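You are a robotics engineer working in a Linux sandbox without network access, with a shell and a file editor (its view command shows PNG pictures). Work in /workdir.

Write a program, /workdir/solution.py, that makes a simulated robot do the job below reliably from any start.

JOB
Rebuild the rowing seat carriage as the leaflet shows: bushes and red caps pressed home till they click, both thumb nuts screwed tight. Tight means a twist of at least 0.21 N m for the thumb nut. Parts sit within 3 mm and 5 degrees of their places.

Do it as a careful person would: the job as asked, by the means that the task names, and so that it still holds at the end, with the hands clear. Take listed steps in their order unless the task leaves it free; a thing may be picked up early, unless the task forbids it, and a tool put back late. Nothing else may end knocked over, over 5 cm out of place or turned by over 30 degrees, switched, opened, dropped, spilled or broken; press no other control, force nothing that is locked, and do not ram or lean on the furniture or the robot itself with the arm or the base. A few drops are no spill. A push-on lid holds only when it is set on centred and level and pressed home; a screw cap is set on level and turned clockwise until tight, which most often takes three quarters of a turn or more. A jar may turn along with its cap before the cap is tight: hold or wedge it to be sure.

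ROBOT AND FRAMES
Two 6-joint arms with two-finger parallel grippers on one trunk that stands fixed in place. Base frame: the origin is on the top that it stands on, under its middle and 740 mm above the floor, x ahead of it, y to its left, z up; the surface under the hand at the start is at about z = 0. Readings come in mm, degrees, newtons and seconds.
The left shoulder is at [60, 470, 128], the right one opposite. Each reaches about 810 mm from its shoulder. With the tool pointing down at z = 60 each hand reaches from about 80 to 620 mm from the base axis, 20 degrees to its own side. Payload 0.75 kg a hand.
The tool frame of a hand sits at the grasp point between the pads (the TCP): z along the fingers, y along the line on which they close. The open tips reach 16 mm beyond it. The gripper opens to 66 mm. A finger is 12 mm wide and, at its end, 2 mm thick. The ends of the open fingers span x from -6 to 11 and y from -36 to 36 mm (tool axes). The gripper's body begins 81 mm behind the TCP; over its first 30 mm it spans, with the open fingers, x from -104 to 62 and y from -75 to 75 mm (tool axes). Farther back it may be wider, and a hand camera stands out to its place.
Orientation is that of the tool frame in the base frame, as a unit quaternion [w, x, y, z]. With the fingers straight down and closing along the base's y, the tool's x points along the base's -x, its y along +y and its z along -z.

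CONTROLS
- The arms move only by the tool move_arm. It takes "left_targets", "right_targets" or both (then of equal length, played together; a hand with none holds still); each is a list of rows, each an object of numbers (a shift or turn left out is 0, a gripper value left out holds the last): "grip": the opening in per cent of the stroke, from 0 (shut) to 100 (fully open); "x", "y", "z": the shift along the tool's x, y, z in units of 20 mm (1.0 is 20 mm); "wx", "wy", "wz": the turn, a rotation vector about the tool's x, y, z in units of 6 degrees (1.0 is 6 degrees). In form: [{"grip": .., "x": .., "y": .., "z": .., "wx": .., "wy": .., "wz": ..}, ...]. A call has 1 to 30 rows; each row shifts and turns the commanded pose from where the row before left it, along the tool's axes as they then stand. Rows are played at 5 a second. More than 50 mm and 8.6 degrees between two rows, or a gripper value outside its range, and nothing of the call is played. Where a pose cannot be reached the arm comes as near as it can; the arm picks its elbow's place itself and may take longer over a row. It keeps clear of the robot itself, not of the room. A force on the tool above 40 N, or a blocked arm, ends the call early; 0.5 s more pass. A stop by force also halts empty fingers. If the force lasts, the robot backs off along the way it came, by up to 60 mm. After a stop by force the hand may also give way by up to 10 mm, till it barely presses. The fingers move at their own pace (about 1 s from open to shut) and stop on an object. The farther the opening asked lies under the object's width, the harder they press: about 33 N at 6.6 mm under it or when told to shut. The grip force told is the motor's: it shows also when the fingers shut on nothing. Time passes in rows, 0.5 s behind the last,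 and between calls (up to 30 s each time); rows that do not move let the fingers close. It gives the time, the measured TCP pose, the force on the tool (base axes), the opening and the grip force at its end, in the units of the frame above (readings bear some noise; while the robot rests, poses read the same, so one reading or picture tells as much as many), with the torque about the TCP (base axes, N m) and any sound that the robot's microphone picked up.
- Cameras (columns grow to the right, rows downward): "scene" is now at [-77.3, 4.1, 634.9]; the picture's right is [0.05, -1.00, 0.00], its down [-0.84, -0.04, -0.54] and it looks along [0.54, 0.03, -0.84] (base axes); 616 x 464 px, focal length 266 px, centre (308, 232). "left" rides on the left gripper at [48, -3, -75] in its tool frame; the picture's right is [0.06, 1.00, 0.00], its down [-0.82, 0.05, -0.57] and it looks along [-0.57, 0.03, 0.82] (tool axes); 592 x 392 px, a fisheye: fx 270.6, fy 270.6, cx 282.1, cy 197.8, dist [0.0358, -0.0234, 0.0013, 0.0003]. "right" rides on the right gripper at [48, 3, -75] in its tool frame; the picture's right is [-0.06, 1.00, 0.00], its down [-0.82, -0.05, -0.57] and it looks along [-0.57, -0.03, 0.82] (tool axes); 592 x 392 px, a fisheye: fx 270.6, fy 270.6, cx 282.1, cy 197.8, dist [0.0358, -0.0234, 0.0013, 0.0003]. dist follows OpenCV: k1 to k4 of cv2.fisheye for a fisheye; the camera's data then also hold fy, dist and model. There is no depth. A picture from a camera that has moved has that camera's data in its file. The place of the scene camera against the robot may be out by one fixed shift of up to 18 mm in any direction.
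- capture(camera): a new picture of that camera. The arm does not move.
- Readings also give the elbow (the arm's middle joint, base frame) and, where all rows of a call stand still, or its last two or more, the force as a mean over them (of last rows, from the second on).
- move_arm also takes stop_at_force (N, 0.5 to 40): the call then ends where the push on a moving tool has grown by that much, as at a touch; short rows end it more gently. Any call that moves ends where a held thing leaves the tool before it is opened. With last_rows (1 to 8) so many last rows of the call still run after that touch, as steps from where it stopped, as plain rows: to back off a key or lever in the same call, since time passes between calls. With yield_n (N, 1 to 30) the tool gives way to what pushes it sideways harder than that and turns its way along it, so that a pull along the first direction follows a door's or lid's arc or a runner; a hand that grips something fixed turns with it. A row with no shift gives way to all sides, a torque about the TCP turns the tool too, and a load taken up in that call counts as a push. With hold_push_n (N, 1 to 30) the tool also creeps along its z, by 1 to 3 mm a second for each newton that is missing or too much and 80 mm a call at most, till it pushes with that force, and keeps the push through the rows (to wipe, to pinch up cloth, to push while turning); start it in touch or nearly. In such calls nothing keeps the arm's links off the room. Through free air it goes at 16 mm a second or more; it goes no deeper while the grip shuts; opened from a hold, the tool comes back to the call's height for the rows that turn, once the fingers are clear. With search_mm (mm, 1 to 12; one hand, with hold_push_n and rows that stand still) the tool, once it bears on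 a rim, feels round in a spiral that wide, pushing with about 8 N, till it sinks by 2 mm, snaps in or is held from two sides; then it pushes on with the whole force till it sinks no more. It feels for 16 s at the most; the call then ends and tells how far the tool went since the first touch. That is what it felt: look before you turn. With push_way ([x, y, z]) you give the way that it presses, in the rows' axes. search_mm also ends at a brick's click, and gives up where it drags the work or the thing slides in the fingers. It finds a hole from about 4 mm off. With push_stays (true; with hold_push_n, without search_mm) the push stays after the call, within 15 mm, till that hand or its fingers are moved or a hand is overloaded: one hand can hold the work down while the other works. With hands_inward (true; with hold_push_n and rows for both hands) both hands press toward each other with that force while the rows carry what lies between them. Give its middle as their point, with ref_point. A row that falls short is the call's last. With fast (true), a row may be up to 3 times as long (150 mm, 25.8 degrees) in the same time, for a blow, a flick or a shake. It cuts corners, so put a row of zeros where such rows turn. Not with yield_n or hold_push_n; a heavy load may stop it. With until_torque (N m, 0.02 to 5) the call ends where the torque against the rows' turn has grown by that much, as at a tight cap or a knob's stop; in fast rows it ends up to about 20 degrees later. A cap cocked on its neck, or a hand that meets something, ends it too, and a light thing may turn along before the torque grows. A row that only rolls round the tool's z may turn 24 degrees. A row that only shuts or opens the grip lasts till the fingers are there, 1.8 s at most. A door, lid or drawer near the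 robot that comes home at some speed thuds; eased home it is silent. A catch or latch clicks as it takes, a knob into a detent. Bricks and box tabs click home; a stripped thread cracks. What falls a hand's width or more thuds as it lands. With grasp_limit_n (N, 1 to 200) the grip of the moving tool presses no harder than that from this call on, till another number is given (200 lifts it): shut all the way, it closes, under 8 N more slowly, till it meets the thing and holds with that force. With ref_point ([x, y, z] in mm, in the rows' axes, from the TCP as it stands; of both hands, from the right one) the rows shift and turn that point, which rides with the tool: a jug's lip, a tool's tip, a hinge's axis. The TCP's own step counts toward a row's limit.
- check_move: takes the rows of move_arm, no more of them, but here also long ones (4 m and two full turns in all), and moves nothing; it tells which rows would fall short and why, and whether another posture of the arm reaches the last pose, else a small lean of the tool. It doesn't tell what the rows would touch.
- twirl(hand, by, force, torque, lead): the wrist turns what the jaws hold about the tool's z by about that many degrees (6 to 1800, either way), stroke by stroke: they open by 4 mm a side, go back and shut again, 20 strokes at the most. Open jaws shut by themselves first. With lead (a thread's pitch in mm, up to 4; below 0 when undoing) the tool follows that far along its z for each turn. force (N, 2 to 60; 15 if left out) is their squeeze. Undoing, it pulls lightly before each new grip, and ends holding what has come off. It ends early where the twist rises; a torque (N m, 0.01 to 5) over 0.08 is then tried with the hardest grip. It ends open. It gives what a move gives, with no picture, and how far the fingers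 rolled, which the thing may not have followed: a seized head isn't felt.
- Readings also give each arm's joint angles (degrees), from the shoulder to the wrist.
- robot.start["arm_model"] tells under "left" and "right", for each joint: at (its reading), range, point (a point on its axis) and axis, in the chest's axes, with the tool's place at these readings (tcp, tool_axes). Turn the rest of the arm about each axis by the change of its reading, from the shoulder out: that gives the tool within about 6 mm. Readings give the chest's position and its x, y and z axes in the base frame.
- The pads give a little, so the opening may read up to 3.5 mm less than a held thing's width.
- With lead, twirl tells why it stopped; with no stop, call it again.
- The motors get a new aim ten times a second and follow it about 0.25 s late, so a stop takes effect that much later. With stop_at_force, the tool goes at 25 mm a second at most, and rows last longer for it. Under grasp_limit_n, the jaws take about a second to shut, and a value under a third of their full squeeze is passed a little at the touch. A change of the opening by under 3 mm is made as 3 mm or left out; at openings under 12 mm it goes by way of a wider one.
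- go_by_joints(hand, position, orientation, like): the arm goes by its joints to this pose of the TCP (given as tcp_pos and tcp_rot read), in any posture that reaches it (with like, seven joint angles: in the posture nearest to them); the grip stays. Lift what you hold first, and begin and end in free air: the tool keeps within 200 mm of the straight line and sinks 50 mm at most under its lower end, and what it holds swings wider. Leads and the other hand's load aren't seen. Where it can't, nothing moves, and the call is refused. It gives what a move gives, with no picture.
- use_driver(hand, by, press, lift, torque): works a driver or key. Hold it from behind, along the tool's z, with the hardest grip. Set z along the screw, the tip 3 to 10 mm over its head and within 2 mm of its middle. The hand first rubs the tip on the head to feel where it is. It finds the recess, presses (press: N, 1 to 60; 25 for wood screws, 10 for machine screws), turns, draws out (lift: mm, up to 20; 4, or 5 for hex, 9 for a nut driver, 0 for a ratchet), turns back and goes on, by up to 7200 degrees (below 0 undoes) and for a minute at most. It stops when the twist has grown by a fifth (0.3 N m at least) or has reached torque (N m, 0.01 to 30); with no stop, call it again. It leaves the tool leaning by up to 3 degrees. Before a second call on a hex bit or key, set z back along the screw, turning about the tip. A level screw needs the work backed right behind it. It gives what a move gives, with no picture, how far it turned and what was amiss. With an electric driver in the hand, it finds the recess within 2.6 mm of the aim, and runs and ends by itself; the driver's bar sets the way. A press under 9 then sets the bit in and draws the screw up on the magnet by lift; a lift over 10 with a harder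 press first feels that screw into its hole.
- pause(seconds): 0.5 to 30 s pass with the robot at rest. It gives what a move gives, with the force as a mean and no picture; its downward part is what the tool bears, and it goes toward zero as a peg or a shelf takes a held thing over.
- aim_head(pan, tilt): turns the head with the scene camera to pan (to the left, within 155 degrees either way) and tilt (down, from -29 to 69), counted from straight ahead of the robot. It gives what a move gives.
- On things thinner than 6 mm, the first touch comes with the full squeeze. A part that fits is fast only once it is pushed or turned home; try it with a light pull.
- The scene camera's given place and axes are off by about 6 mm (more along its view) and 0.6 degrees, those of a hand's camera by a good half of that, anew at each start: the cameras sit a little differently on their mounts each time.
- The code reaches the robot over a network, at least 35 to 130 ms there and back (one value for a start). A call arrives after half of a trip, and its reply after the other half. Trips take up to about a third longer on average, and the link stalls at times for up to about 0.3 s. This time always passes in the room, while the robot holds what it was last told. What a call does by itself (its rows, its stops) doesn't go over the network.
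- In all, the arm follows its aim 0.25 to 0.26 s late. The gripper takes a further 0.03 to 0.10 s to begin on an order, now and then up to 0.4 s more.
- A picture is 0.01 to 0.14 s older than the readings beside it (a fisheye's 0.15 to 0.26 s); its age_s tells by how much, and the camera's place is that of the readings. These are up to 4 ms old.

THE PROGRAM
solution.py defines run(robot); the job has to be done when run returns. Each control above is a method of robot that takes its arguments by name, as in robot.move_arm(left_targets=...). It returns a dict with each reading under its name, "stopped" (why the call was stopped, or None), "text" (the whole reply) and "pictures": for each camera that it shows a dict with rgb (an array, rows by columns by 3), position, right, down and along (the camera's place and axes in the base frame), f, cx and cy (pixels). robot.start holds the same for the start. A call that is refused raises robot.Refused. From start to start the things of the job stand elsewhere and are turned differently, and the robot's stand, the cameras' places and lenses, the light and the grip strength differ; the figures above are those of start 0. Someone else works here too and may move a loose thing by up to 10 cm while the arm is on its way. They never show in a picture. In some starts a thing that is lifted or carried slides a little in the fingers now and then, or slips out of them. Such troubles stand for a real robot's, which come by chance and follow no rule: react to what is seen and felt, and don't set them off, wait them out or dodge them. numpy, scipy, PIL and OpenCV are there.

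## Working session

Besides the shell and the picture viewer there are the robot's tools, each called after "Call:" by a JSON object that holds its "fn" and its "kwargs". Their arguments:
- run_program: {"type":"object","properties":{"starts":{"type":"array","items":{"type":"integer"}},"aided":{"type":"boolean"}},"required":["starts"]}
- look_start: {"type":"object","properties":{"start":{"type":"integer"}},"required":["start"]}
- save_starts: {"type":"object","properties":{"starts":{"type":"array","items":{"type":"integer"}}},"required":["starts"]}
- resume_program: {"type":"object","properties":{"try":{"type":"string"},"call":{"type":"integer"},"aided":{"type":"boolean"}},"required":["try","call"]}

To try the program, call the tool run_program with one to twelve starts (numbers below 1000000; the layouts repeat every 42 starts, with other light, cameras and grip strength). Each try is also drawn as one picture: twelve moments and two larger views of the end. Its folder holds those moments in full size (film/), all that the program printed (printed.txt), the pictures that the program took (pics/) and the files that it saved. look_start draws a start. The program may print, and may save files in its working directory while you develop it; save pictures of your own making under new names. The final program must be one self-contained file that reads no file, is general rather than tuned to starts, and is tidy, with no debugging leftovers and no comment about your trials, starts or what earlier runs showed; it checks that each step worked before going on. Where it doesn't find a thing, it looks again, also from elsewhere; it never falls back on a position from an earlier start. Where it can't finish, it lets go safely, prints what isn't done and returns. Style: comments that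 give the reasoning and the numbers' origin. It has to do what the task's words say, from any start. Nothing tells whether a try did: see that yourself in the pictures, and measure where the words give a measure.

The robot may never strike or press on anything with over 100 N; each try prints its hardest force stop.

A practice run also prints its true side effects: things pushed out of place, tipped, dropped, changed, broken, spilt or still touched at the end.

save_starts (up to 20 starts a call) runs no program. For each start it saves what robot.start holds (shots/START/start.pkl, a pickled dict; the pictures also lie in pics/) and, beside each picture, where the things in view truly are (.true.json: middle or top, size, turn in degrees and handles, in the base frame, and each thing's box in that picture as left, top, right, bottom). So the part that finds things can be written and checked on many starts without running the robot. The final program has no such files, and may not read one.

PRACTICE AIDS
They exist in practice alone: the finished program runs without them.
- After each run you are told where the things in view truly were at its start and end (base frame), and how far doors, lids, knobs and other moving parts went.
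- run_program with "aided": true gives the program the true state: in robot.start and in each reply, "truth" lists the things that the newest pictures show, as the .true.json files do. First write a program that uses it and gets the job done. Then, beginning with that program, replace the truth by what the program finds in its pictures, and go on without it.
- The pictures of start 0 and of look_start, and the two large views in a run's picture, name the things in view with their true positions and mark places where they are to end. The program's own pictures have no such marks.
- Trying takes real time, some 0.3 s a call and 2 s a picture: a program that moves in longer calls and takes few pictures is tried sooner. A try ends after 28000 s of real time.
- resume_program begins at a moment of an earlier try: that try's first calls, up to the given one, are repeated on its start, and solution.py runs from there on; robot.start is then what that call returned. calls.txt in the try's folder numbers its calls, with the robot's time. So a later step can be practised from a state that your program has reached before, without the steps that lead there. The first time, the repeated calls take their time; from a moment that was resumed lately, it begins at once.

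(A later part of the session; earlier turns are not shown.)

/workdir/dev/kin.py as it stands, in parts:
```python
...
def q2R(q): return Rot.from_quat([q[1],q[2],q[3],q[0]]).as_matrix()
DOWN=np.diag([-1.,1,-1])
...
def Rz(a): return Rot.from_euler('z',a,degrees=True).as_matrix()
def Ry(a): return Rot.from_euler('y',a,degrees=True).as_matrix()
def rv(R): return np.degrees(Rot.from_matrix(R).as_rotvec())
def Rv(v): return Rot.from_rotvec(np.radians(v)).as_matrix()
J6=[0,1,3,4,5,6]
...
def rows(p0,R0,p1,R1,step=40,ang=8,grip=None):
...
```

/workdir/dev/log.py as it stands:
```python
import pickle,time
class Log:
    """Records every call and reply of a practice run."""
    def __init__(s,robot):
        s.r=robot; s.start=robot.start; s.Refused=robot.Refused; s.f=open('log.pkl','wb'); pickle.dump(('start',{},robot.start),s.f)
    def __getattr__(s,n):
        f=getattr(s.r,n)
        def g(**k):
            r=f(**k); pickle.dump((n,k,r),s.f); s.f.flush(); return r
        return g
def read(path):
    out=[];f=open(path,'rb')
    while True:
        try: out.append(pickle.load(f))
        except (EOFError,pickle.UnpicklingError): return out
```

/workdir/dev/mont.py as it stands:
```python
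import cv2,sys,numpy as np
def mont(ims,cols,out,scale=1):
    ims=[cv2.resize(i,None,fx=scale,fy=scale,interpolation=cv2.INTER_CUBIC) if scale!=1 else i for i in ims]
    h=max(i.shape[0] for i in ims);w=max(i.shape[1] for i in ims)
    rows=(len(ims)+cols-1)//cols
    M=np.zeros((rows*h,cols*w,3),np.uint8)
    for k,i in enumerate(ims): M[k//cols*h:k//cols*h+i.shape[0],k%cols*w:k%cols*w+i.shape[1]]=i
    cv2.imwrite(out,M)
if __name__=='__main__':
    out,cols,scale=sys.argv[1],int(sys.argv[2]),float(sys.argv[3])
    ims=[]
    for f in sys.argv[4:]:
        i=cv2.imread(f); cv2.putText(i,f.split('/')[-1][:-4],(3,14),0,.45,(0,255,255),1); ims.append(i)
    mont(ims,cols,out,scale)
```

View /workdir/tmp/b.png

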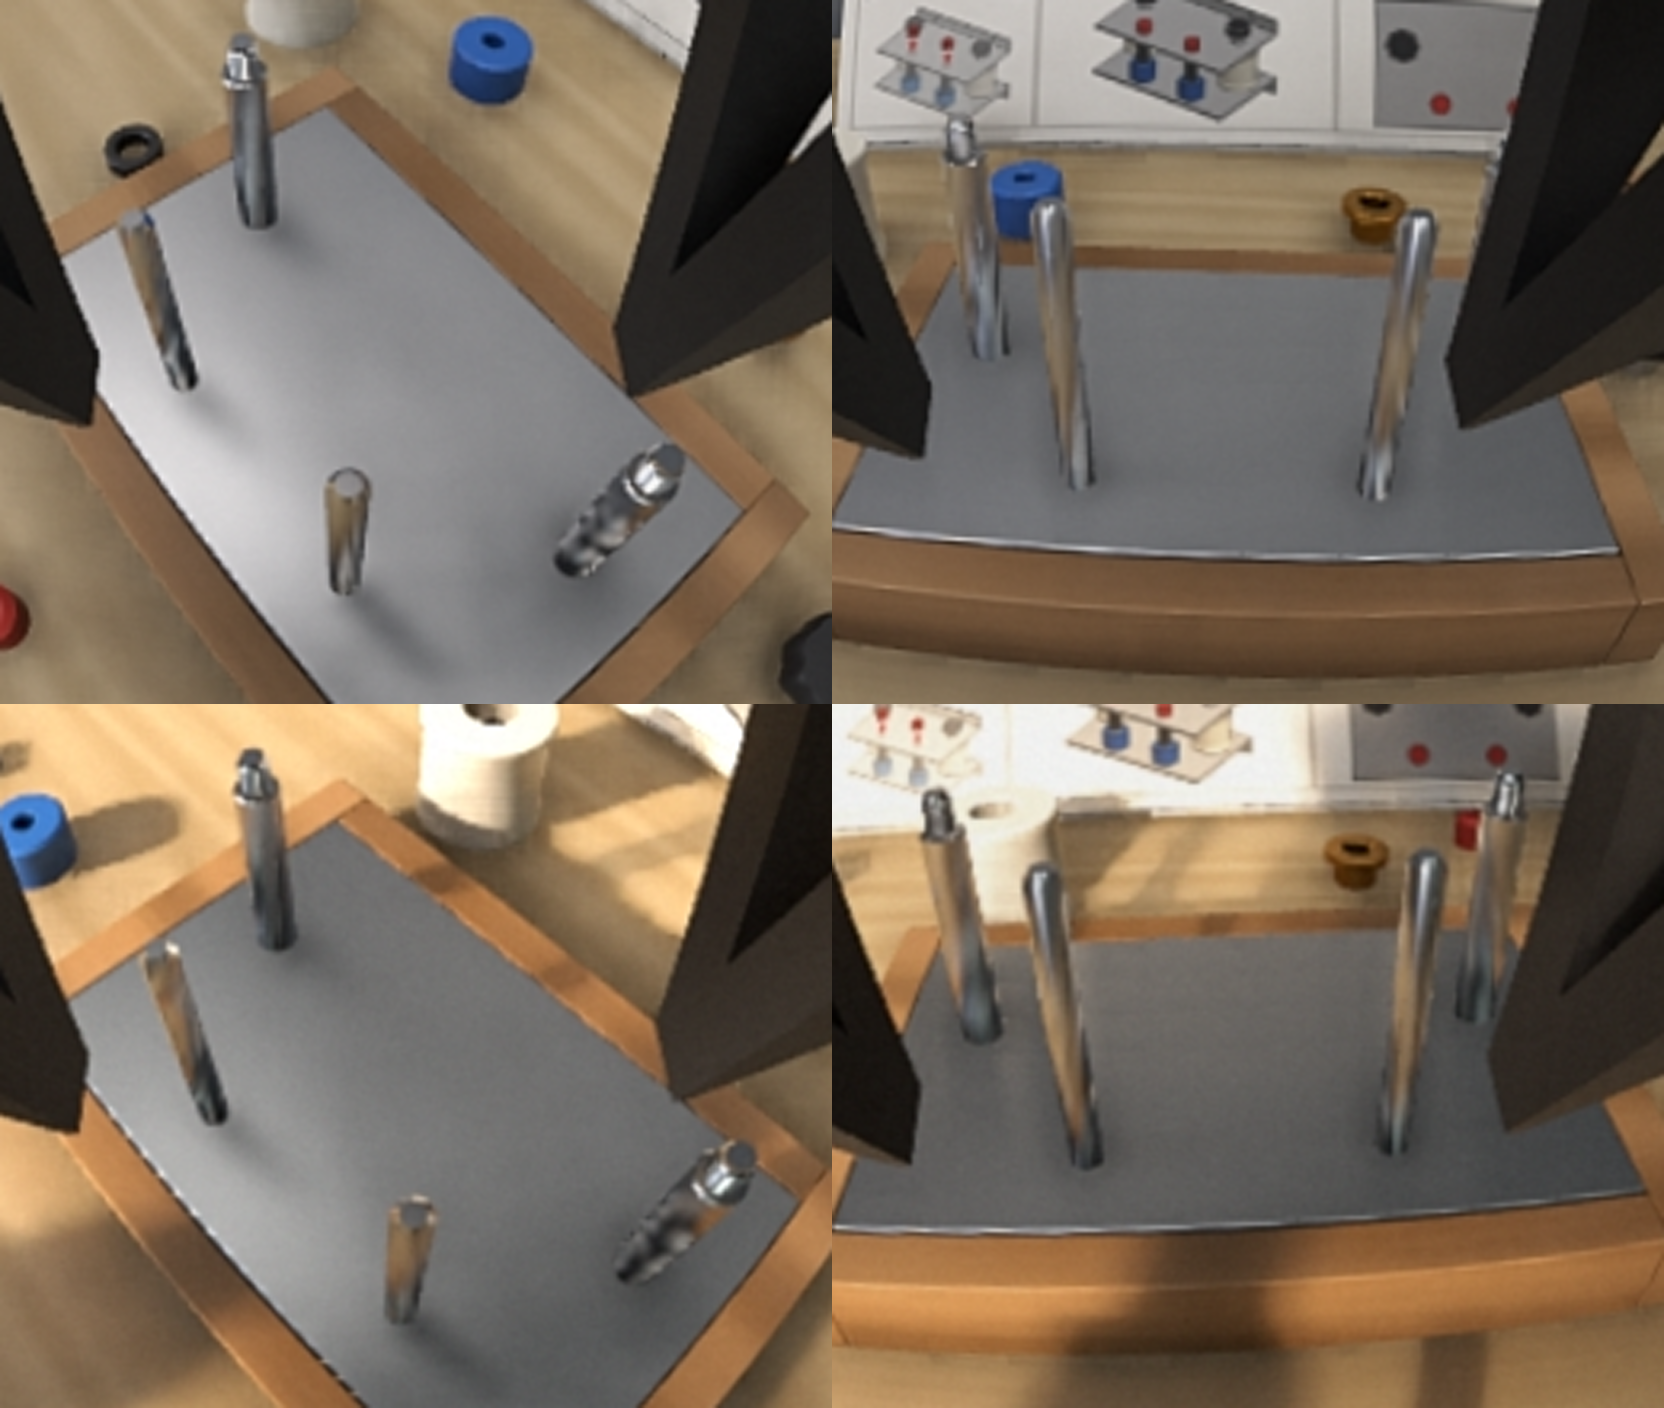

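```bash
cd /workdir; cat > dev/vis0.py <<'E'
import numpy as np, cv2
from kin import *
class View:
    def __init__(s,pic):
        s.rgb=pic['rgb']; s.p=np.array(pic['position'],float)
        s.R=Rot.from_matrix(np.array([pic['right'],pic['down'],pic['along']]).T).as_matrix()
        s.f=np.array([pic['f'],pic.get('fy',pic['f'])]); s.c=np.array([pic['cx'],pic['cy']]); s.k=pic.get('dist')
        s.im=s.rgb.astype(np.float32); r,g,b=cv2.split(s.im)
        s.lum=(r+g+b)/3; s.warm=(r-b)/(r+b+10)
    def pix(s,X):
        if s.k is None: return X[...,:2]/np.maximum(X[...,2:],1e-6)*s.f+s.c-.5
        r=np.hypot(X[...,0],X[...,1])+1e-9; t=np.arctan2(r,X[...,2]); t2=t*t; k=s.k
        d=t*(1+t2*(k[0]+t2*(k[1]+t2*(k[2]+t2*k[3]))))
        return X[...,:2]*(d/r)[...,None]*s.f+s.c-.5
    def proj(s,P,pose=None):
        p,R=pose or (s.p,s.R)
        return s.pix((P-p)@R)
    def dirs(s,uv):
        m=(np.asarray(uv,float)+.5-s.c)/s.f
        if s.k is None:
            d=np.concatenate([m,np.ones_like(m[...,:1])],-1); return d/np.linalg.norm(d,axis=-1,keepdims=True)
        d=np.linalg.norm(m,axis=-1)+1e-9; t=d.copy(); k=s.k
        for _ in range(8):
            t2=t*t; t=d/(1+t2*(k[0]+t2*(k[1]+t2*(k[2]+t2*k[3]))))
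        return np.concatenate([m*(np.sin(t)/d)[...,None],np.cos(t)[...,None]],-1)
def samp(im,uv,fill=0):
    sh=uv.shape[:-1]; m=uv.reshape(sh[0],-1,2).astype(np.float32)
    return cv2.remap(im,m,None,cv2.INTER_LINEAR,borderMode=cv2.BORDER_CONSTANT,borderValue=fill).reshape(sh+im.shape[2:])
def rect(a,b,z,step=4):
    P=[];N=[]
    for sx in(-1,1):
        for y in np.linspace(-b+3,b-3,int(2*b/step)): P.append([sx*a,y,z]);N.append([sx,0,0])
        for x in np.linspace(-a+3,a-3,int(2*a/step)): P.append([x,sx*b,z]);N.append([0,sx,0])
    P=np.array(P,float);N=np.array(N,float)
    return P,N,np.cross([0,0,1],N)
def fit_rect(v,c,a=59.5,b=95.5,z=28):
    P,N,T=rect(a,b,z); P=P+c
    dark=cv2.dilate((cv2.blur(v.lum,(5,5))<52).astype(np.uint8),np.ones((7,7)))
    ok=(1-dark).astype(np.float32)
    w=cv2.GaussianBlur(np.clip(v.warm,0.05,.35),(0,0),2)
    best=(-1,)
    for rz in(-4,0,4):
      for rx in np.arange(-8,8.1,1):
        for ry in np.arange(-8,8.1,1):
            pose=(v.p,v.R@Rv([rx,ry,rz])); o=v.proj(P[::3]+6*N[::3],pose); i=v.proj(P[::3]-6*N[::3],pose)
            sc=((samp(w,o)-samp(w,i))*samp(ok,o)*samp(ok,i)).sum()
            if sc>best[0]: best=(sc,pose)
    pose=best[1]
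    for rng in(10,6,3,2,2):
        u=v.proj(P,pose); t=v.proj(P+T*.5,pose)-u; n=np.c_[t[:,1],-t[:,0]]; n/=np.linalg.norm(n,axis=1)[:,None]
        n*=np.sign(((v.proj(P+N*.5,pose)-u)*n).sum(1))[:,None]
        ss=np.arange(-rng-3,rng+3.01,.5); U=u[:,None]+ss[None,:,None]*n[:,None]
        C=samp(v.im,U); good=samp(ok,U).min(1)>.9
        ins=C[:,:3].mean(1); k=np.median(ins[good,0]/ins[good,2]) if rng<10 else 1
        F=C[...,0]-k*C[...,2]
        G=np.zeros_like(F); G[:,3:-3]=F[:,6:]+F[:,5:-1]+F[:,4:-2]-F[:,:-6]-F[:,1:-5]-F[:,2:-4]
        j=G[:,5:-5].argmax(1)+5; I=np.arange(len(P)); g0,g1,g2=G[I,j-1],G[I,j],G[I,j+1]
        off=ss[j]+.5*np.clip(.5*(g0-g2)/np.minimum(g0-2*g1+g2,-1e-6),-.5,.5); good&=g1>40
        tgt=u+off[:,None]*n
        for it in range(5):
            f=lambda x:((v.proj(P,(pose[0]+x[:3],Rv(x[3:])@pose[1]))-tgt)*n).sum(1)[good]
            r=f(np.zeros(6)); J=np.array([(f(np.eye(6)[i]*.01)-r)/.01 for i in range(6)]).T
            W=1/(1+(r/(rng*.2))**2); H=J.T@(J*W[:,None]); x=-np.linalg.solve(H+1e-3*np.eye(6),J.T@(W*r))
            pose=(pose[0]+x[:3],Rv(x[3:])@pose[1])
    return pose,np.median(abs(r)),good.sum(),tgt[good],H
E
cat > dev/t1.py <<'E'
import sys,pickle; sys.path.insert(0,'dev')
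from vis0 import *; from log import read; from mont import mont
np.set_printoptions(precision=1,suppress=True,linewidth=200)
out={}
for s in(0,2,3,6):
    L=read(f'runs/008_start{s}/log.pkl'); c=np.array([267. if s==2 else 317,-80,0]); ims=[]
    for i,(n,k,r) in enumerate(L):
        if n=='capture' and k['camera']!='scene':
            h=k['camera']; v=View(r['pictures'][h]); m=L[i-1][2]
            pose,e,ng,tg,H=fit_rect(v,c)
            tp=np.array(m[h+'_tcp_pos']); tR=q2R(m[h+'_tcp_rot'])
            D=pose[1]@v.R.T; tt=pose[0]+D@(tp-v.p)
            if s in(0,2): print(s,h[0],i,'%.2f'%e,ng,'dTCP',tt-tp,'dR',rv(D),'tool',rv(tR.T@D@tR),'cam in tool',(v.p-tp)@tR, np.array(m[h+'_joint angles'])[J6])
            out[s,i]=dict(h=h,pose=pose,read=(v.p,v.R),q=np.array(m[h+'_joint angles'])[J6],H=H,e=e,tcp=(tp,tR))
pickle.dump(out,open('tmp/poses.pkl','wb'))
E
time python3 dev/t1.py
```

```text
0 r 5 0.13 152 dTCP [ 2.6 -0.8  5. ] dR [-2.  -2.   3.3] tool [ 2.  -2.  -3.3] cam in tool [ 48.5   3.2 -74.5] [ 57.2  21.9  57.1   0.2 101.3  56.9]
0 r 7 0.10 126 dTCP [ 2.7 -2.2  5.5] dR [-1.7 -2.1  4.1] tool [ 1.8 -2.2 -4.1] cam in tool [ 48.5   3.2 -74.7] [59.5 19.8 74.9  0.1 86.1 59.3]
0 r 9 0.08 104 dTCP [ 3.1 -2.3  4.7] dR [-1.8 -2.1  3.3] tool [ 2.4 -1.4 -3.3] cam in tool [ 48.4   3.7 -74.7] [60.5 37.2 45.8 -0.2 97.1 41. ]
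0 r 11 0.07 119 dTCP [ 5.2 -2.9  5.8] dR [-2.  -1.6  4.3] tool [ 2.4 -0.8 -4.3] cam in tool [ 48.4   3.3 -74.8] [51.4 10.3 88.9 -0.1 81.  31.4]
0 r 13 0.12 125 dTCP [ 7.  -2.5  5.6] dR [-1.8 -1.8  4.3] tool [ 2.5  0.2 -4.3] cam in tool [ 47.7   3.2 -74.8] [58.7 11.5 86.5 -0.2 82.1  9.5]
0 r 15 0.12 148 dTCP [ 6.3 -1.3  4.6] dR [-1.9 -2.4  3.9] tool [ 2.4  1.9 -3.9] cam in tool [ 47.7   3.2 -74.8] [ 53.8  14.4  76.6   0.   89.1 -36.1]
0 r 17 0.11 126 dTCP [ 5.9 -1.6  2.2] dR [-1.  -1.   3.2] tool [ 2.  -1.  -2.6] cam in tool [ 48.7   3.3 -74.4] [ 48.6  35.8  44.3  16.2 113.   52.5]
0 r 19 0.06 105 dTCP [0.7 0.5 7.5] dR [-1.4 -1.8  4.9] tool [-0.3 -1.8 -5.1] cam in tool [ 48.3   3.4 -74.6] [ 78.6  11.1  97.9 -21.3  68.7  85.8]
0 r 21 0.11 127 dTCP [ 3.1 -2.9  5.1] dR [-1.6 -2.2  4.1] tool [ 1.6 -2.2 -4.1] cam in tool [ 48.3   3.5 -74.8] [59.9 17.9 76.9 -0.2 85.3 59.8]
0 l 24 0.11 143 dTCP [-2.1 -0.9  5. ] dR [-1.  -0.6 -0.3] tool [ 1.  -0.6  0.3] cam in tool [ 47.5  -2.5 -74.8] [ 62.6  44.   14.9  -0.1 121.2  62.3]
0 l 26 0.10 114 dTCP [-3.6 -2.3  6.4] dR [-0.9 -1.1 -0.6] tool [ 0.9 -1.1  0.5] cam in tool [ 47.6  -2.6 -74.7] [64.7 31.7 53.4 -0.1 95.9 64.4]
0 l 28 0.06 99 dTCP [-2.4 -1.5  6.5] dR [-0.7 -0.6 -0.7] tool [ 0.5 -0.8  0.7] cam in tool [ 47.4  -2.5 -74.9] [57.9 20.1 71.8  0.  88.6 38.1]
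0 l 30 0.08 129 dTCP [-3.2 -1.7  6.7] dR [-0.8 -0.6 -0.3] tool [ 0.5 -0.9  0.3] cam in tool [ 47.6  -2.6 -74.7] [ 63.8  50.5  16.9  -0.1 112.8  43.6]
0 l 32 0.07 95 dTCP [-1.6  0.1  7.1] dR [-0.9 -0.3 -0.7] tool [ 0.4 -0.8  0.7] cam in tool [ 47.6  -2.1 -74.9] [62.9 16.8 76.6 -0.2 87.4 13.2]
0 l 34 0.08 139 dTCP [-0.4  1.2  4.1] dR [-0.8 -0.2 -0.4] tool [-0.2 -0.8  0.4] cam in tool [ 48.   -2.3 -74.6] [ 57.9  18.4  67.5  -0.1  94.3 -32.1]
0 l 36 0.10 113 dTCP [-2.4 -1.8  5.4] dR [-0.9 -1.2 -0. ] tool [ 0.9 -1.2  0.3] cam in tool [ 47.4  -2.8 -74.6] [ 52.1  44.5  25.2  18.4 121.3  59.6]
0 l 38 0.08 104 dTCP [-5.3 -2.9  6.7] dR [-0.9 -0.6 -1.3] tool [ 1.2 -0.6  0.9] cam in tool [ 47.2  -2.9 -74.3] [ 81.5  15.   89.3 -20.8  74.2  86.7]
0 l 40 0.10 110 dTCP [-2.9 -1.7  6.7] dR [-0.9 -0.9 -0.6] tool [ 1.  -0.9  0.6] cam in tool [ 47.3  -2.9 -75. ] [63.1 22.4 67.  -0.2 90.4 63.5]
2 r 5 0.09 152 dTCP [ 3.   3.2 -3.3] dR [ 0.5 -1.   0.4] tool [-0.5 -1.  -0.4] cam in tool [ 48.9   3.  -74.8] [63.  16.3 66.2  0.  98.  62.8]
2 r 7 0.16 125 dTCP [ 2.8  1.9 -2.9] dR [ 1.1 -0.9  0.8] tool [-1.1 -0.9 -0.8] cam in tool [ 49.2   3.3 -74.5] [65.4 15.1 82.1 -0.1 83.7 65.3]
2 r 9 0.09 109 dTCP [ 3.1  4.  -3. ] dR [ 0.6 -0.8  0.4] tool [-0.3 -1.  -0.4] cam in tool [ 48.6   3.1 -74.6] [65.5 30.2 57.5 -0.1 92.8 46.1]
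2 r 11 0.06 122 dTCP [ 4.2  3.  -3.4] dR [ 0.6 -1.   0.8] tool [-0.2 -1.2 -0.8] cam in tool [ 48.7   3.7 -74.4] [57.2  5.4 94.8  0.  80.6 37.3]
2 r 13 0.06 131 dTCP [ 2.9  4.6 -3.2] dR [ 0.8 -1.1  0.8] tool [ 0.3 -1.3 -0.8] cam in tool [ 48.3   4.  -74.5] [64.9  7.7 91.4 -0.2 81.4 15.6]
2 r 15 0.10 149 dTCP [ 1.6  4.7 -4.1] dR [ 0.8 -1.4  0.7] tool [ 1.4 -0.8 -0.7] cam in tool [ 47.3   3.9 -74.5] [ 59.6   9.1  84.1  -0.1  87.3 -30.1]
2 r 17 0.11 128 dTCP [ 3.4  2.3 -6.7] dR [ 0.4 -0.4  0.2] tool [-0.3 -0.4 -0.3] cam in tool [ 48.9   3.5 -74.5] [ 53.   26.8  60.   16.2 105.4  55.2]
2 r 19 0.10 98 dTCP [ 1.5  4.  -0.2] dR [ 1.3 -0.1  1.4] tool [-1.7 -0.1 -0.8] cam in tool [ 48.8   3.4 -75.2] [ 85.5  10.2  99.3 -21.3  71.   92.5]
2 r 21 0.16 126 dTCP [ 2.9  2.8 -3.1] dR [ 0.8 -1.1  0.7] tool [-0.8 -1.1 -0.7] cam in tool [ 49.    3.3 -74.5] [65.6 13.4 83.9 -0.2 82.9 65.8]
2 l 24 0.16 148 dTCP [-2.  -3.8 -6.8] dR [ 0.5 -1.2 -1.2] tool [-0.5 -1.2  1.2] cam in tool [ 47.1  -2.8 -74.8] [ 67.8  45.2  12.9  -0.2 121.7  67.6]
2 l 26 0.12 123 dTCP [-1.5 -3.4 -7.3] dR [ 0.5 -1.7 -2. ] tool [-0.5 -1.7  2. ] cam in tool [ 47.   -2.2 -74.8] [69.7 31.9 53.5 -0.2 95.4 69.6]
2 l 28 0.06 104 dTCP [-0.  -2.4 -7.2] dR [ 0.7 -1.3 -2.2] tool [-1.1 -1.   2.1] cam in tool [ 47.3  -2.  -75. ] [63.3 19.1 73.6 -0.1 87.8 43.5]
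2 l 30 0.07 128 dTCP [-1.5 -2.9 -7.6] dR [ 0.8 -1.  -1.4] tool [-1.  -0.7  1.4] cam in tool [ 47.2  -2.  -74.8] [ 68.   52.9  12.5   0.  114.4  47.8]
2 l 32 0.07 100 dTCP [-0.6 -1.5 -6. ] dR [ 1.1 -1.4 -2.2] tool [-1.8 -0.1  2.2] cam in tool [ 48.   -1.9 -74.7] [68.1 16.9 77.  -0.3 86.5 18.7]
2 l 34 0.12 146 dTCP [-0.4  0.4 -7.8] dR [ 1.2 -1.6 -2. ] tool [-1.6  1.2  2. ] cam in tool [ 48.2  -2.  -74.8] [ 63.2  17.4  69.8  -0.2  92.9 -26.5]
2 l 36 0.10 120 dTCP [-4.5 -2.3 -9.4] dR [-0.2 -1.8 -1.3] tool [-0.3 -1.8  1.3] cam in tool [ 47.4  -2.3 -75. ] [ 56.6  39.2  35.8  18.3 115.1  62.4]
2 l 38 0.09 116 dTCP [ 0.6 -4.3 -5.2] dR [ 0.6 -1.4 -2.8] tool [ 0.4 -1.4  2.8] cam in tool [ 46.9  -2.1 -74.8] [ 86.9  18.2  85.1 -20.8  76.6  91.2]
2 l 40 0.14 117 dTCP [-0.4 -2.8 -7. ] dR [ 0.6 -1.6 -2.1] tool [-0.6 -1.6  2.1] cam in tool [ 47.1  -2.3 -75. ] [68.6 22.4 67.2 -0.2 90.3 68.9]
real	0m7.775s
user	0m7.661s
sys	0m0.203s
```

```bash
cd /workdir; cat > dev/t2.py <<'E'
import sys,pickle; sys.path.insert(0,'dev')
from vis0 import *; from log import read
np.set_printoptions(precision=2,suppress=True,linewidth=200)
O=pickle.load(open('tmp/poses.pkl','rb'))
def skew(v): return np.array([[0,-v[2],v[1]],[v[2],0,-v[0]],[-v[1],v[0],0]])
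k=np.pi/180
for mode in ('joint','joint+base','joint+base+tool','world','joint+base+tool+sag'):
  print(mode); allr=[]
  for s in(0,2,3,6):
    st=read(f'runs/008_start{s}/log.pkl')[0][2]
    for h in('right','left'):
        K=Kin(st,h); A=[];b=[]
        for (ss,i),o in O.items():
            if ss!=s or o['h']!=h: continue
            J=K.fk(o['q'])[2]; tp,tR=o['tcp']; D=o['pose'][1]@o['read'][1].T
            y=np.r_[o['pose'][0]+D@(tp-o['read'][0])-tp,rv(D)]
            cols=[np.r_[tR,np.zeros((3,3))]*2]
            if 'joint' in mode: cols.append(J*3)
            if 'base' in mode or mode=='world': cols.append(np.r_[np.eye(3),np.zeros((3,3))]*5)
            if mode=='world': cols.append(np.r_[np.zeros((3,3)),np.eye(3)]*3)
            if 'tool' in mode: cols.append(np.r_[np.zeros((3,3)),tR]*2)
            if 'sag' in mode: cols.append(J*(J[2]/8)[None,:]*2)
            W=np.diag([1,1,1,3,3,3.])*2
            A.append(W@np.hstack(cols)); b.append(W@y)
        A=np.vstack(A);b=np.concatenate(b); x=np.linalg.solve(A.T@A+np.eye(A.shape[1]),A.T@b)
        r=((b-A@x).reshape(-1,6))/np.diag(W); allr.append(r)
        if mode in('joint+base',): print(s,h,x*np.r_[[2]*3,[3]*6,[5]*3],'|',r.std(0))
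  print(np.vstack(allr).std(0))
  if 'sag' in mode: print(np.hstack(allr[:3]))
E
python3 dev/t2.py
```

```text
joint
[0.66 0.69 0.8  0.23 0.27 0.15]
joint+base
0 right [ 0.91 -2.08 -6.81  1.12  0.67  0.04 -2.61 -0.3  -2.74  3.46 -1.24  3.82] | [0.78 0.43 0.34 0.18 0.33 0.13]
0 left [ 2.16 -0.39 -1.67  0.18  0.16 -0.21 -0.29 -1.07 -0.39 -2.23  2.76  4.8 ] | [0.45 0.46 0.94 0.07 0.36 0.13]
2 right [-2.64 -0.05  0.98  0.44  0.25  0.02 -0.57 -1.39 -0.17 -0.19 -2.35 -0.21] | [0.36 0.43 0.72 0.19 0.29 0.08]
2 left [ 1.27 -0.98  5.6   0.29  0.38  0.01 -1.69 -0.37 -1.85 -3.37 -1.64  1.55] | [0.59 0.43 0.59 0.27 0.24 0.11]
3 right [ 0.66 -3.86  1.94  0.52 -0.02 -0.38 -1.29 -2.25  0.32 -8.98  0.59 -2.71] | [0.36 0.33 0.26 0.15 0.17 0.14]
3 left [ 1.82 -0.47 -1.02  0.7   0.03 -0.37 -1.97 -0.66 -4.69 -2.5   0.14 -1.24] | [0.28 0.33 0.43 0.22 0.22 0.13]
6 right [ 4.44  3.34 -5.58 -0.36  1.21 -1.25  0.8  -0.47 -2.72 -3.97 -2.62  3.49] | [0.71 0.66 0.82 0.28 0.25 0.16]
6 left [ 1.13 -1.93 -2.05  0.13  0.55 -0.69 -0.77  0.49 -2.99 -0.23  2.43  1.25] | [0.45 0.59 0.98 0.2  0.14 0.13]
[0.52 0.47 0.68 0.2  0.26 0.13]
joint+base+tool
[0.53 0.46 0.66 0.17 0.2  0.11]
world
[0.81 0.87 1.22 0.41 0.33 0.4 ]
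joint+base+tool+sag
[0.54 0.44 0.65 0.17 0.17 0.11]
[[-1.15  0.67 -0.02 -0.31 -0.17 -0.05  1.08  0.85 -0.87 -0.13  0.22  0.05 -0.57  0.32 -0.09 -0.28 -0.08 -0.07]
 [-0.75  0.06  0.45 -0.14 -0.26  0.   -0.63 -0.38  0.16  0.08 -0.2   0.01 -0.49 -0.8   0.32  0.18 -0.08  0.09]
 [ 0.23 -0.75  0.12 -0.08 -0.13 -0.25 -0.01 -0.52  0.19  0.16  0.2  -0.04  0.21 -0.04  0.48 -0.07  0.1  -0.12]
 [ 0.28  0.22  0.31  0.04  0.16 -0.01  0.06 -0.77  0.63  0.18  0.08  0.11  0.13  0.   -0.25 -0.02  0.02  0.04]
 [ 1.09  0.05  0.16  0.05  0.32  0.07  0.43  0.24  0.86  0.03  0.19 -0.05  0.13  0.15 -0.17  0.13  0.02  0.08]
 [-0.76 -0.12 -0.64  0.19 -0.14 -0.    0.09  0.48 -2.13 -0.26 -0.02  0.14  0.09 -0.39 -1.03  0.26  0.11  0.02]
 [ 1.29  0.08  0.    0.09  0.52  0.06 -0.31 -0.03 -0.04 -0.07 -0.25 -0.06  0.64  0.02 -0.59 -0.12  0.38  0.02]
 [ 0.23  0.41 -0.24  0.26  0.2   0.22 -0.58 -0.08  0.83  0.05 -0.04 -0.17  0.29  0.61  1.28  0.19  0.21  0.01]
 [-0.43 -0.63 -0.11 -0.04 -0.33  0.04 -0.14  0.23  0.41 -0.02  0.01  0.04 -0.42  0.11  0.02 -0.12 -0.24  0.03]]
```

```bash
cd /workdir
cat > solution.py <<'E'
import sys,time; sys.path.insert(0,'/workdir/dev')
from kin import *
from log import Log
np.set_printoptions(precision=2,suppress=True,linewidth=200)
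def run(robot):
    robot=Log(robot); t0=time.time()
    r=robot.start
    C={k:[np.array(r[k+'_tcp_pos']),q2R(r[k+'_tcp_rot'])] for k in('left','right')}
    def go(grip=None,**T):
        a={}
        for h,(p,R) in T.items():
            p=np.array(p,float); a[h+'_targets']=rows(*C[h],p,R,step=48,ang=8.4,grip=grip); C[h]=[p,R]
        n=max(map(len,a.values()))
        for v in a.values(): v+=[{}]*(n+1-len(v))
        r=robot.move_arm(**a)
        if r['stopped']: print(r['stopped'])
        return r
    cap=lambda h:robot.capture(camera=h)
    go(left=([200,230,200],Rz(-90)@Ry(20)@DOWN),right=([180,-230,200],Rz(90)@Ry(20)@DOWN))
    for g in(100,70,45,25,0,100):
        r=robot.move_arm(left_targets=[{'grip':g}],right_targets=[{'grip':g}]); print(g,r['left_width'],r['right_width'],r['time_s'])
        cap('left');cap('right')
    go(left=([200,130,230],Rz(-90)@Ry(-50)@DOWN),right=([200,-60,200],DOWN)); cap('left')
    go(right=([200,-60,200],Rz(90)@DOWN)); cap('left')
    go(right=([200,-60,200],Rz(180)@DOWN)); cap('left')
    go(left=([200,200,230],Rz(-30)@DOWN),right=([200,-200,200],DOWN))
    for p,yaw in(([251,77],-60),([205,165],-60),([91,181],-90),([441,278],-30),([418,88],-50)):
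        d=Rz(yaw)@[1,0,0]; z=40 if p[0] in(91,418) else 0
        go(left=(np.r_[p,130],Rz(yaw)@DOWN))
        go(left=(np.r_[p,60+z]+d*15,Rz(yaw)@DOWN)); cap('left')
        go(left=(np.r_[p,45+z/2]-d*25,Rz(yaw)@Ry(-30)@DOWN)); cap('left')
        go(left=(np.r_[p,130],Rz(yaw)@DOWN))
    go(left=([200,300,230],Rz(-30)@DOWN))
    for p,yaw in(([285,-249],0),([169,-313],60)):
        d=Rz(yaw)@[1,0,0]; z=0
        go(right=(np.r_[p,130],Rz(yaw)@DOWN))
        go(right=(np.r_[p,60+z]+d*15,Rz(yaw)@DOWN)); cap('right')
        if yaw==0: go(right=(np.r_[p,40+z/2]-d*25,Rz(yaw)@Ry(-35)@DOWN)); cap('right')
        go(right=(np.r_[p,130],Rz(yaw)@DOWN))
    go(right=([317,-153,170],Rz(45)@DOWN))
    go(right=([317,-153,150],Rz(45)@Ry(-35)@DOWN));cap('right')
    go(right=([265,-118,150],Rz(45)@Ry(-35)@DOWN));cap('right')
E
```

```text
(no output)
```

Call:
{"fn": "run_program", "kwargs": {"starts": [0], "aided": true}}

```text
start 0: the program ran to its end; ended at 76 s after 72 calls; force stops 0; side effects: none; picture: runs/009_start0/film.png
truly, at the start (base frame, mm): side plate middle [385.0, -385.0, 26.0], turned -174.0 degrees; spacer ring middle [251.0, 77.0, 4.0], turned 8.0 degrees; seat roller middle [418.0, 88.0, 25.0], turned 82.0 degrees; guide roller middle [205.0, 165.0, 11.0], turned 173.0 degrees; spacer sleeve middle [91.0, 181.0, 20.0], turned -4.0 degrees; spacer ring middle [318.0, 59.0, 4.0], turned -110.0 degrees; seat roller middle [512.0, 197.0, 25.0], turned -59.0 degrees; guide roller middle [454.0, 9.0, 11.0], turned 9.0 degrees; spacer sleeve middle [212.0, 361.0, 20.0], turned 169.0 degrees; bronze bush middle [452.0, -138.0, 8.0], turned -17.0 degrees; thumb nut middle [285.0, -249.0, 13.0], turned -8.0 degrees; push cap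 middle [196.0, -63.0, 8.0], turned 121.0 degrees; bronze bush middle [441.0, 278.0, 8.0], turned -39.0 degrees; thumb nut middle [366.0, -227.0, 13.0], turned -76.0 degrees; push cap middle [169.0, -313.0, 8.0], turned -83.0 degrees; carriage frame middle [317.0, -80.0, 55.0], turned -90.0 degrees
truly, at the end (base frame, mm): side plate middle [385.0, -385.0, 26.0], turned -174.0 degrees; spacer ring middle [251.0, 77.0, 4.0], turned 8.0 degrees; seat roller middle [418.0, 88.0, 25.0], turned 82.0 degrees; guide roller middle [205.0, 165.0, 11.0], turned 173.0 degrees; spacer sleeve middle [91.0, 181.0, 20.0], turned -4.0 degrees; spacer ring middle [318.0, 59.0, 4.0], turned -110.0 degrees; seat roller middle [512.0, 197.0, 25.0], turned -59.0 degrees; guide roller middle [454.0, 9.0, 11.0], turned 9.0 degrees; spacer sleeve middle [212.0, 361.0, 20.0], turned 169.0 degrees; bronze bush middle [452.0, -138.0, 8.0], turned -17.0 degrees; thumb nut middle [285.0, -249.0, 13.0], turned -8.0 degrees; push cap middle [196.0, -63.0, 8.0], turned 121.0 degrees; bronze bush middle [441.0, 278.0, 8.0], turned -39.0 degrees; thumb nut middle [366.0, -227.0, 13.0], turned -76.0 degrees; push cap middle [169.0, -313.0, 8.0], turned -83.0 degrees; carriage frame middle [317.0, -80.0, 55.0], turned -90.0 degrees
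100 65.9 65.9 3.8
70 46.1 46.1 5.2
45 30.1 30.1 6.5
25 16.0 17.0 7.7
0 0.0 0.0 8.9
100 65.9 65.9 10.8
```

```bash
cd /workdir; python3 - <<'E'
import cv2,glob,sys,numpy as np
sys.path.insert(0,'dev')
from mont import mont
from log import read
L=read(f'runs/009_start0/log.pkl')
I=[i for i,(n,k,r) in enumerate(L) if n=='capture']; print(I)
g=lambda i:(255*(L[i][2]['pictures'][L[i][1]['camera']]['rgb'][::-1,::-1,::-1]/255.)**.65).astype(np.uint8)
mont([g(i) for i in I[3:10:3]+I[9:10]+I[12:15]][1:],3,'tmp/a.png',1.1)
mont([g(i)[130:392,180:440] for i in I[15:]],5,'tmp/b.png',1.5)
E
```

```text
[3, 4, 6, 7, 9, 10, 12, 13, 15, 16, 18, 19, 21, 23, 25, 29, 31, 35, 37, 41, 43, 47, 49, 53, 55, 60, 62, 66, 70, 72]
```

View /workdir/tmp/a.png

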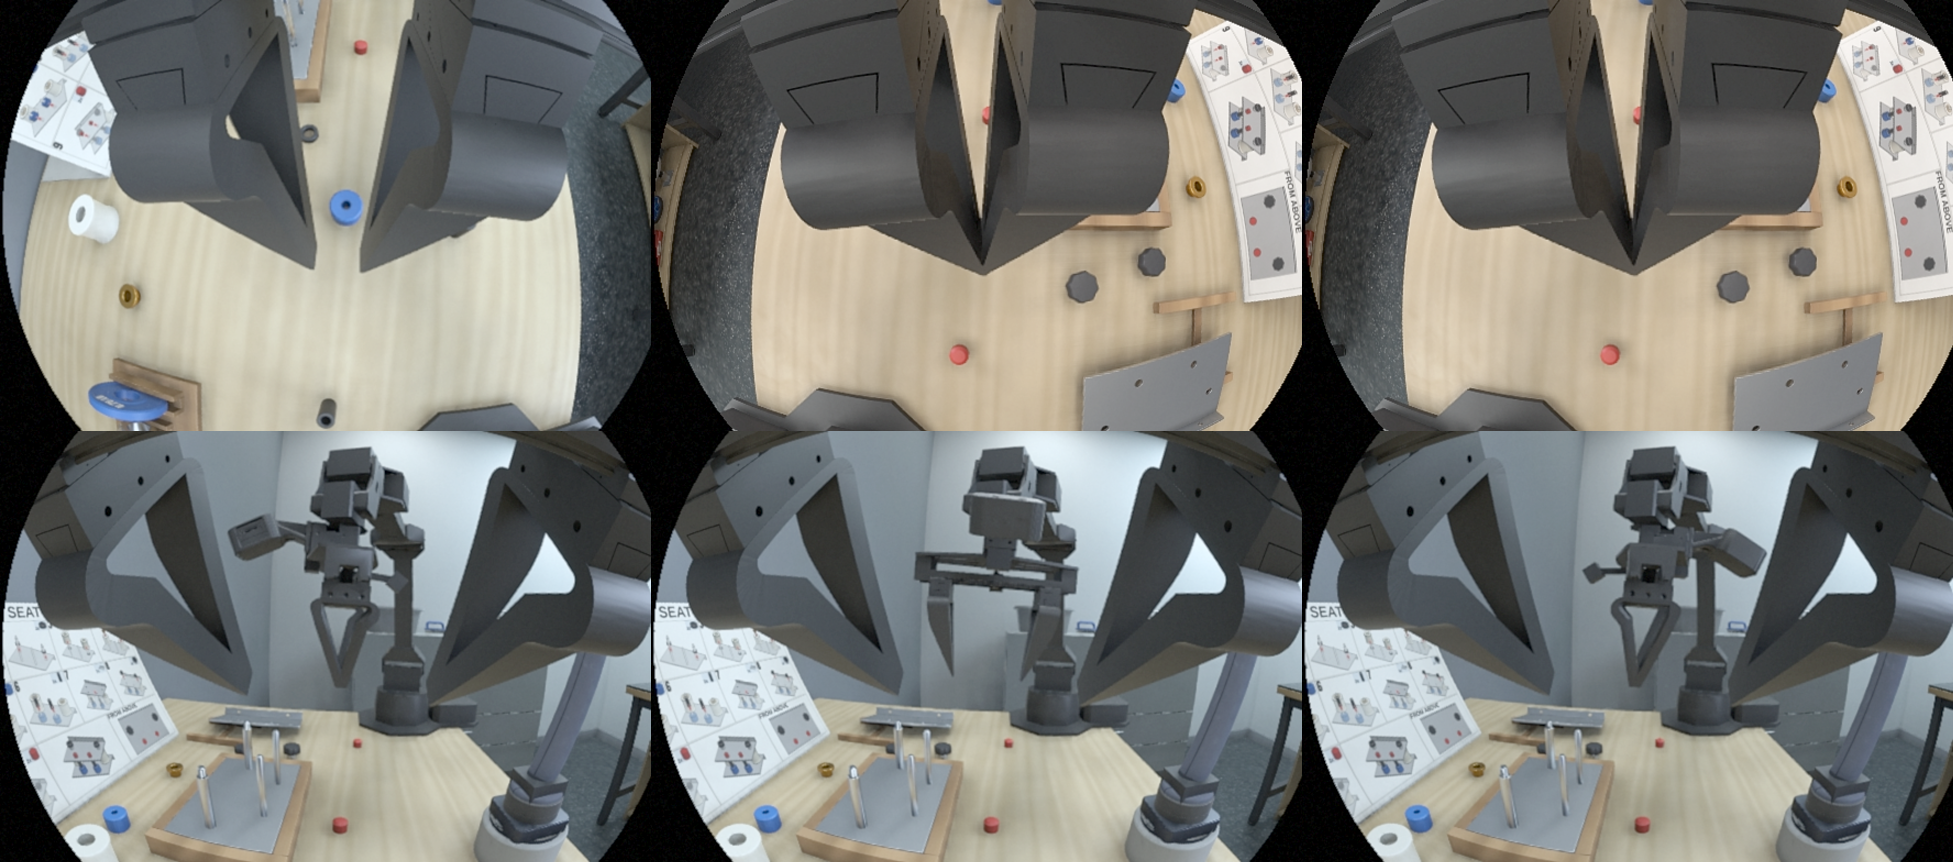

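View /workdir/tmp/b.png

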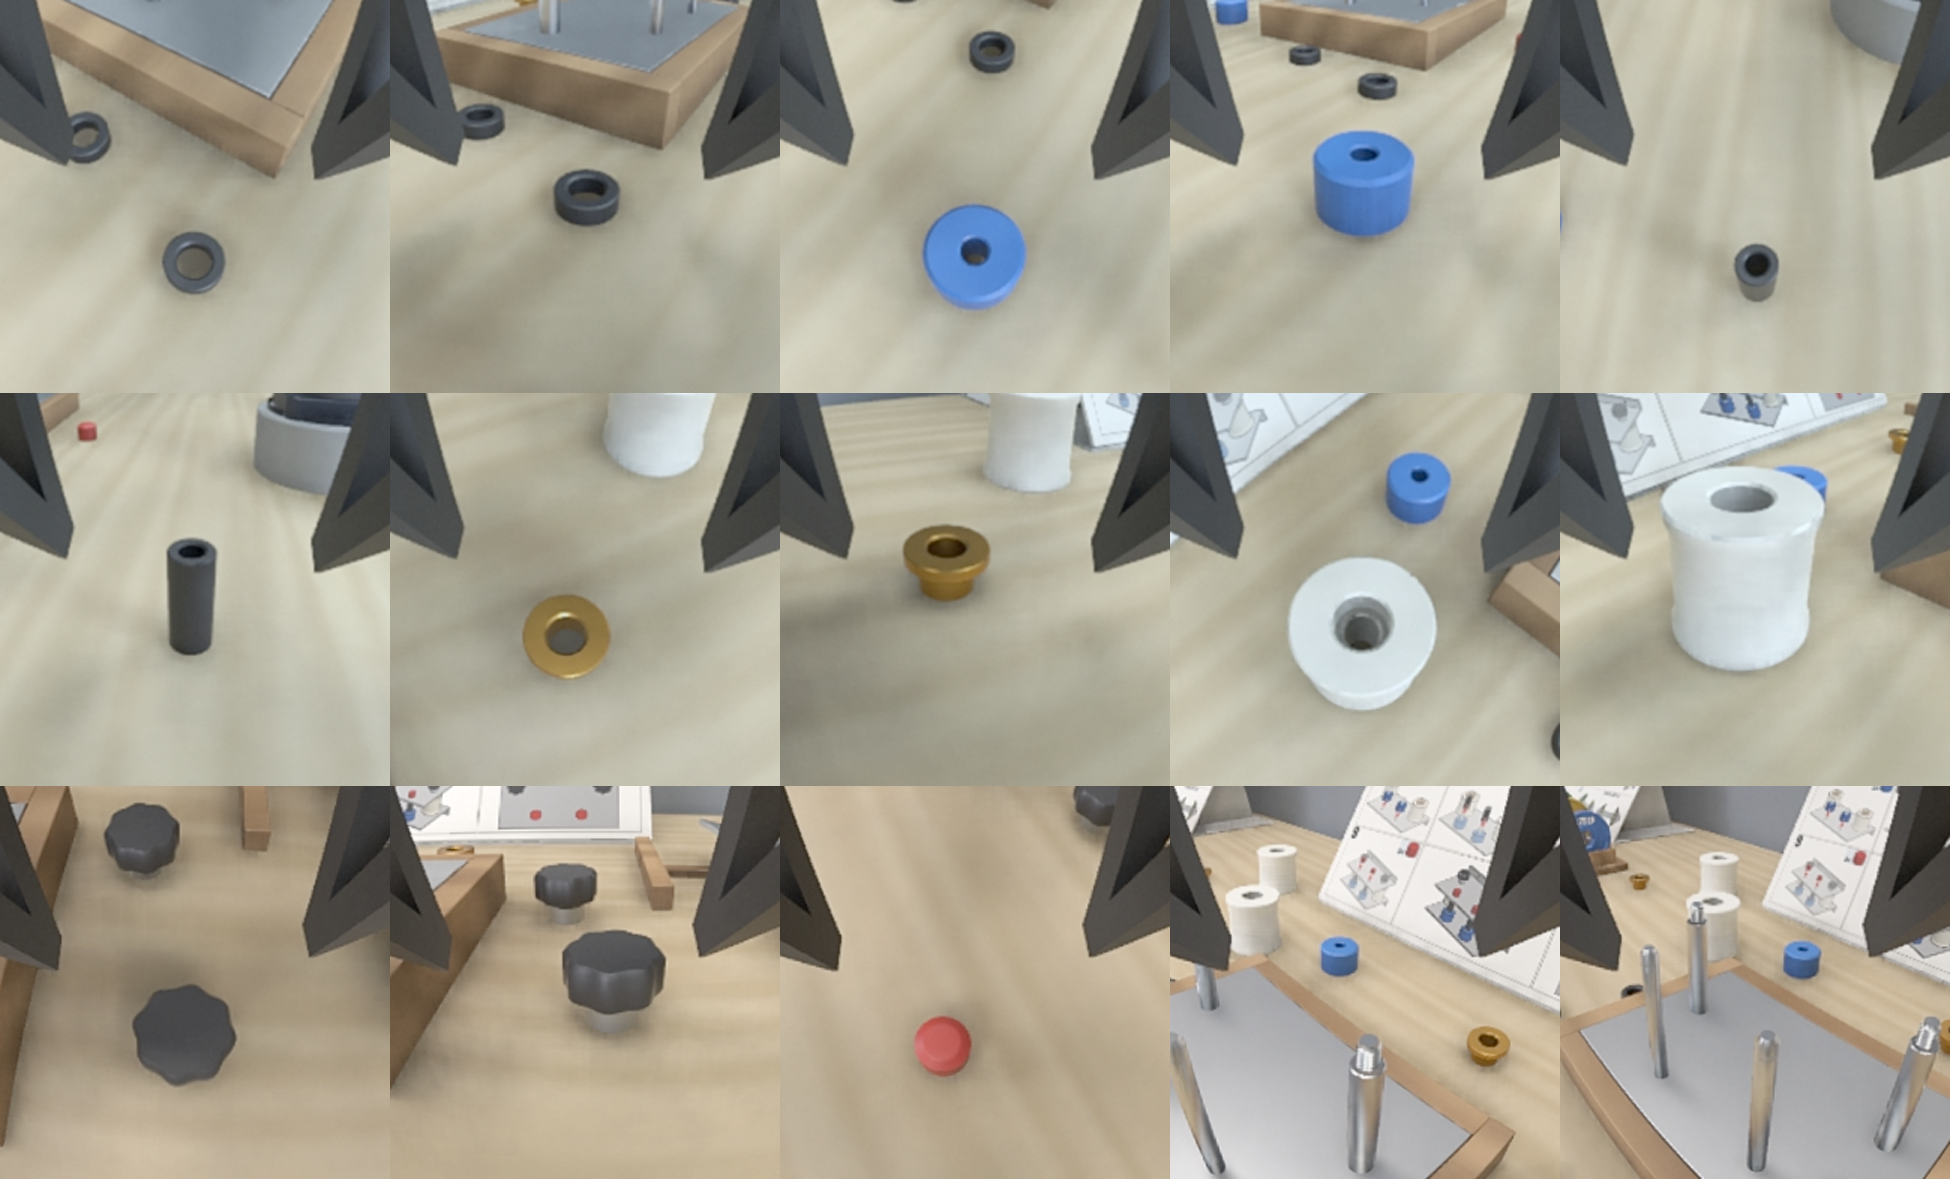

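```bash
cd /workdir; cat > dev/t3.py <<'E'
import sys,pickle; sys.path.insert(0,'dev')
from vis0 import *; from log import read; from mont import mont
from scipy.optimize import minimize
np.set_printoptions(precision=2,suppress=True,linewidth=200)
V=[]
for s in(0,2,3,6):
    L=read(f'runs/008_start{s}/log.pkl'); c=np.array([267. if s==2 else 317,-80,0])
    for i,(n,k,r) in enumerate(L):
        if n=='capture' and k['camera']!='scene': V.append((View(r['pictures'][k['camera']]),c))
for g in(-.5,0,.5,1,1.5):
    print(g,np.mean([fit_rect(v,c,59+g,95+g)[1] for v,c in V[::3]]))
W=[]
for v,c in V:
    pose,e,ng,*_=fit_rect(v,c,59.5,95.5); v.p,v.R=pose[0]-c,pose[1]
    v.g=cv2.GaussianBlur(v.im,(0,0),.5); W.append(v)
pickle.dump(W,open('tmp/W.pkl','wb'))
def score(x,y,r,z0,z1):
    S=0
    for v in W:
        z=np.linspace(z0,z1,12); d=np.array([x,y])-v.p[:2]; L=np.linalg.norm(d); d/=L
        if L<20: continue
        for sg in(-1,1):
            a=np.arccos(r/L); n=-d*np.cos(a)+sg*np.sin(a)*np.array([-d[1],d[0]])
            f=lambda rr:samp(v.g,v.proj(np.c_[np.tile([x,y]+n*rr,(12,1)),z]))
            S+=np.minimum(np.abs(f(r+.35)-f(r-.35)).mean(1),30).mean()
    return S/len(W)
for nm,x0 in(('axle',[17,73,6]),('axle',[17,-73,6]),('pin',[-39,38,4]),('pin',[-39,-38,4])):
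    best=max((score(x0[0]+dx,x0[1]+dy,x0[2],32,85),dx,dy) for dx in range(-6,7) for dy in range(-5,6))
    for z0,z1 in((30,55),(60,88)):
        o=minimize(lambda p:-score(*p,z0,z1),[x0[0]+best[1],x0[1]+best[2],x0[2]],method='Nelder-Mead',options=dict(xatol=.02,fatol=.01,initial_simplex=np.array([x0[0]+best[1],x0[1]+best[2],x0[2]])+np.r_[np.zeros((1,3)),np.eye(3)*.5]))
        print(nm,o.x,-o.fun)
E
time python3 dev/t3.py
```

```text
-0.5 0.1106745821148327
0 0.1012900117308369
0.5 0.09823420294364593
1 0.09811125456720937
1.5 0.10457942976818103
axle [13.39 70.02  5.97] 28.59205436706543
axle [13.4  69.96  5.92] 23.99871253967285
axle [ 13.64 -69.91   5.72] 18.581390380859375
axle [ 13.76 -70.24   5.91] 16.76304054260254
pin [-36.57  35.97   3.85] 39.96125030517578
pin [-36.61  36.18   3.99] 33.85509490966797
pin [-36.54 -36.08   3.92] 31.630685806274414
pin [-36.54 -36.22   3.95] 26.067045211791992
real	0m38.357s
user	0m35.724s
sys	0m2.683s
```

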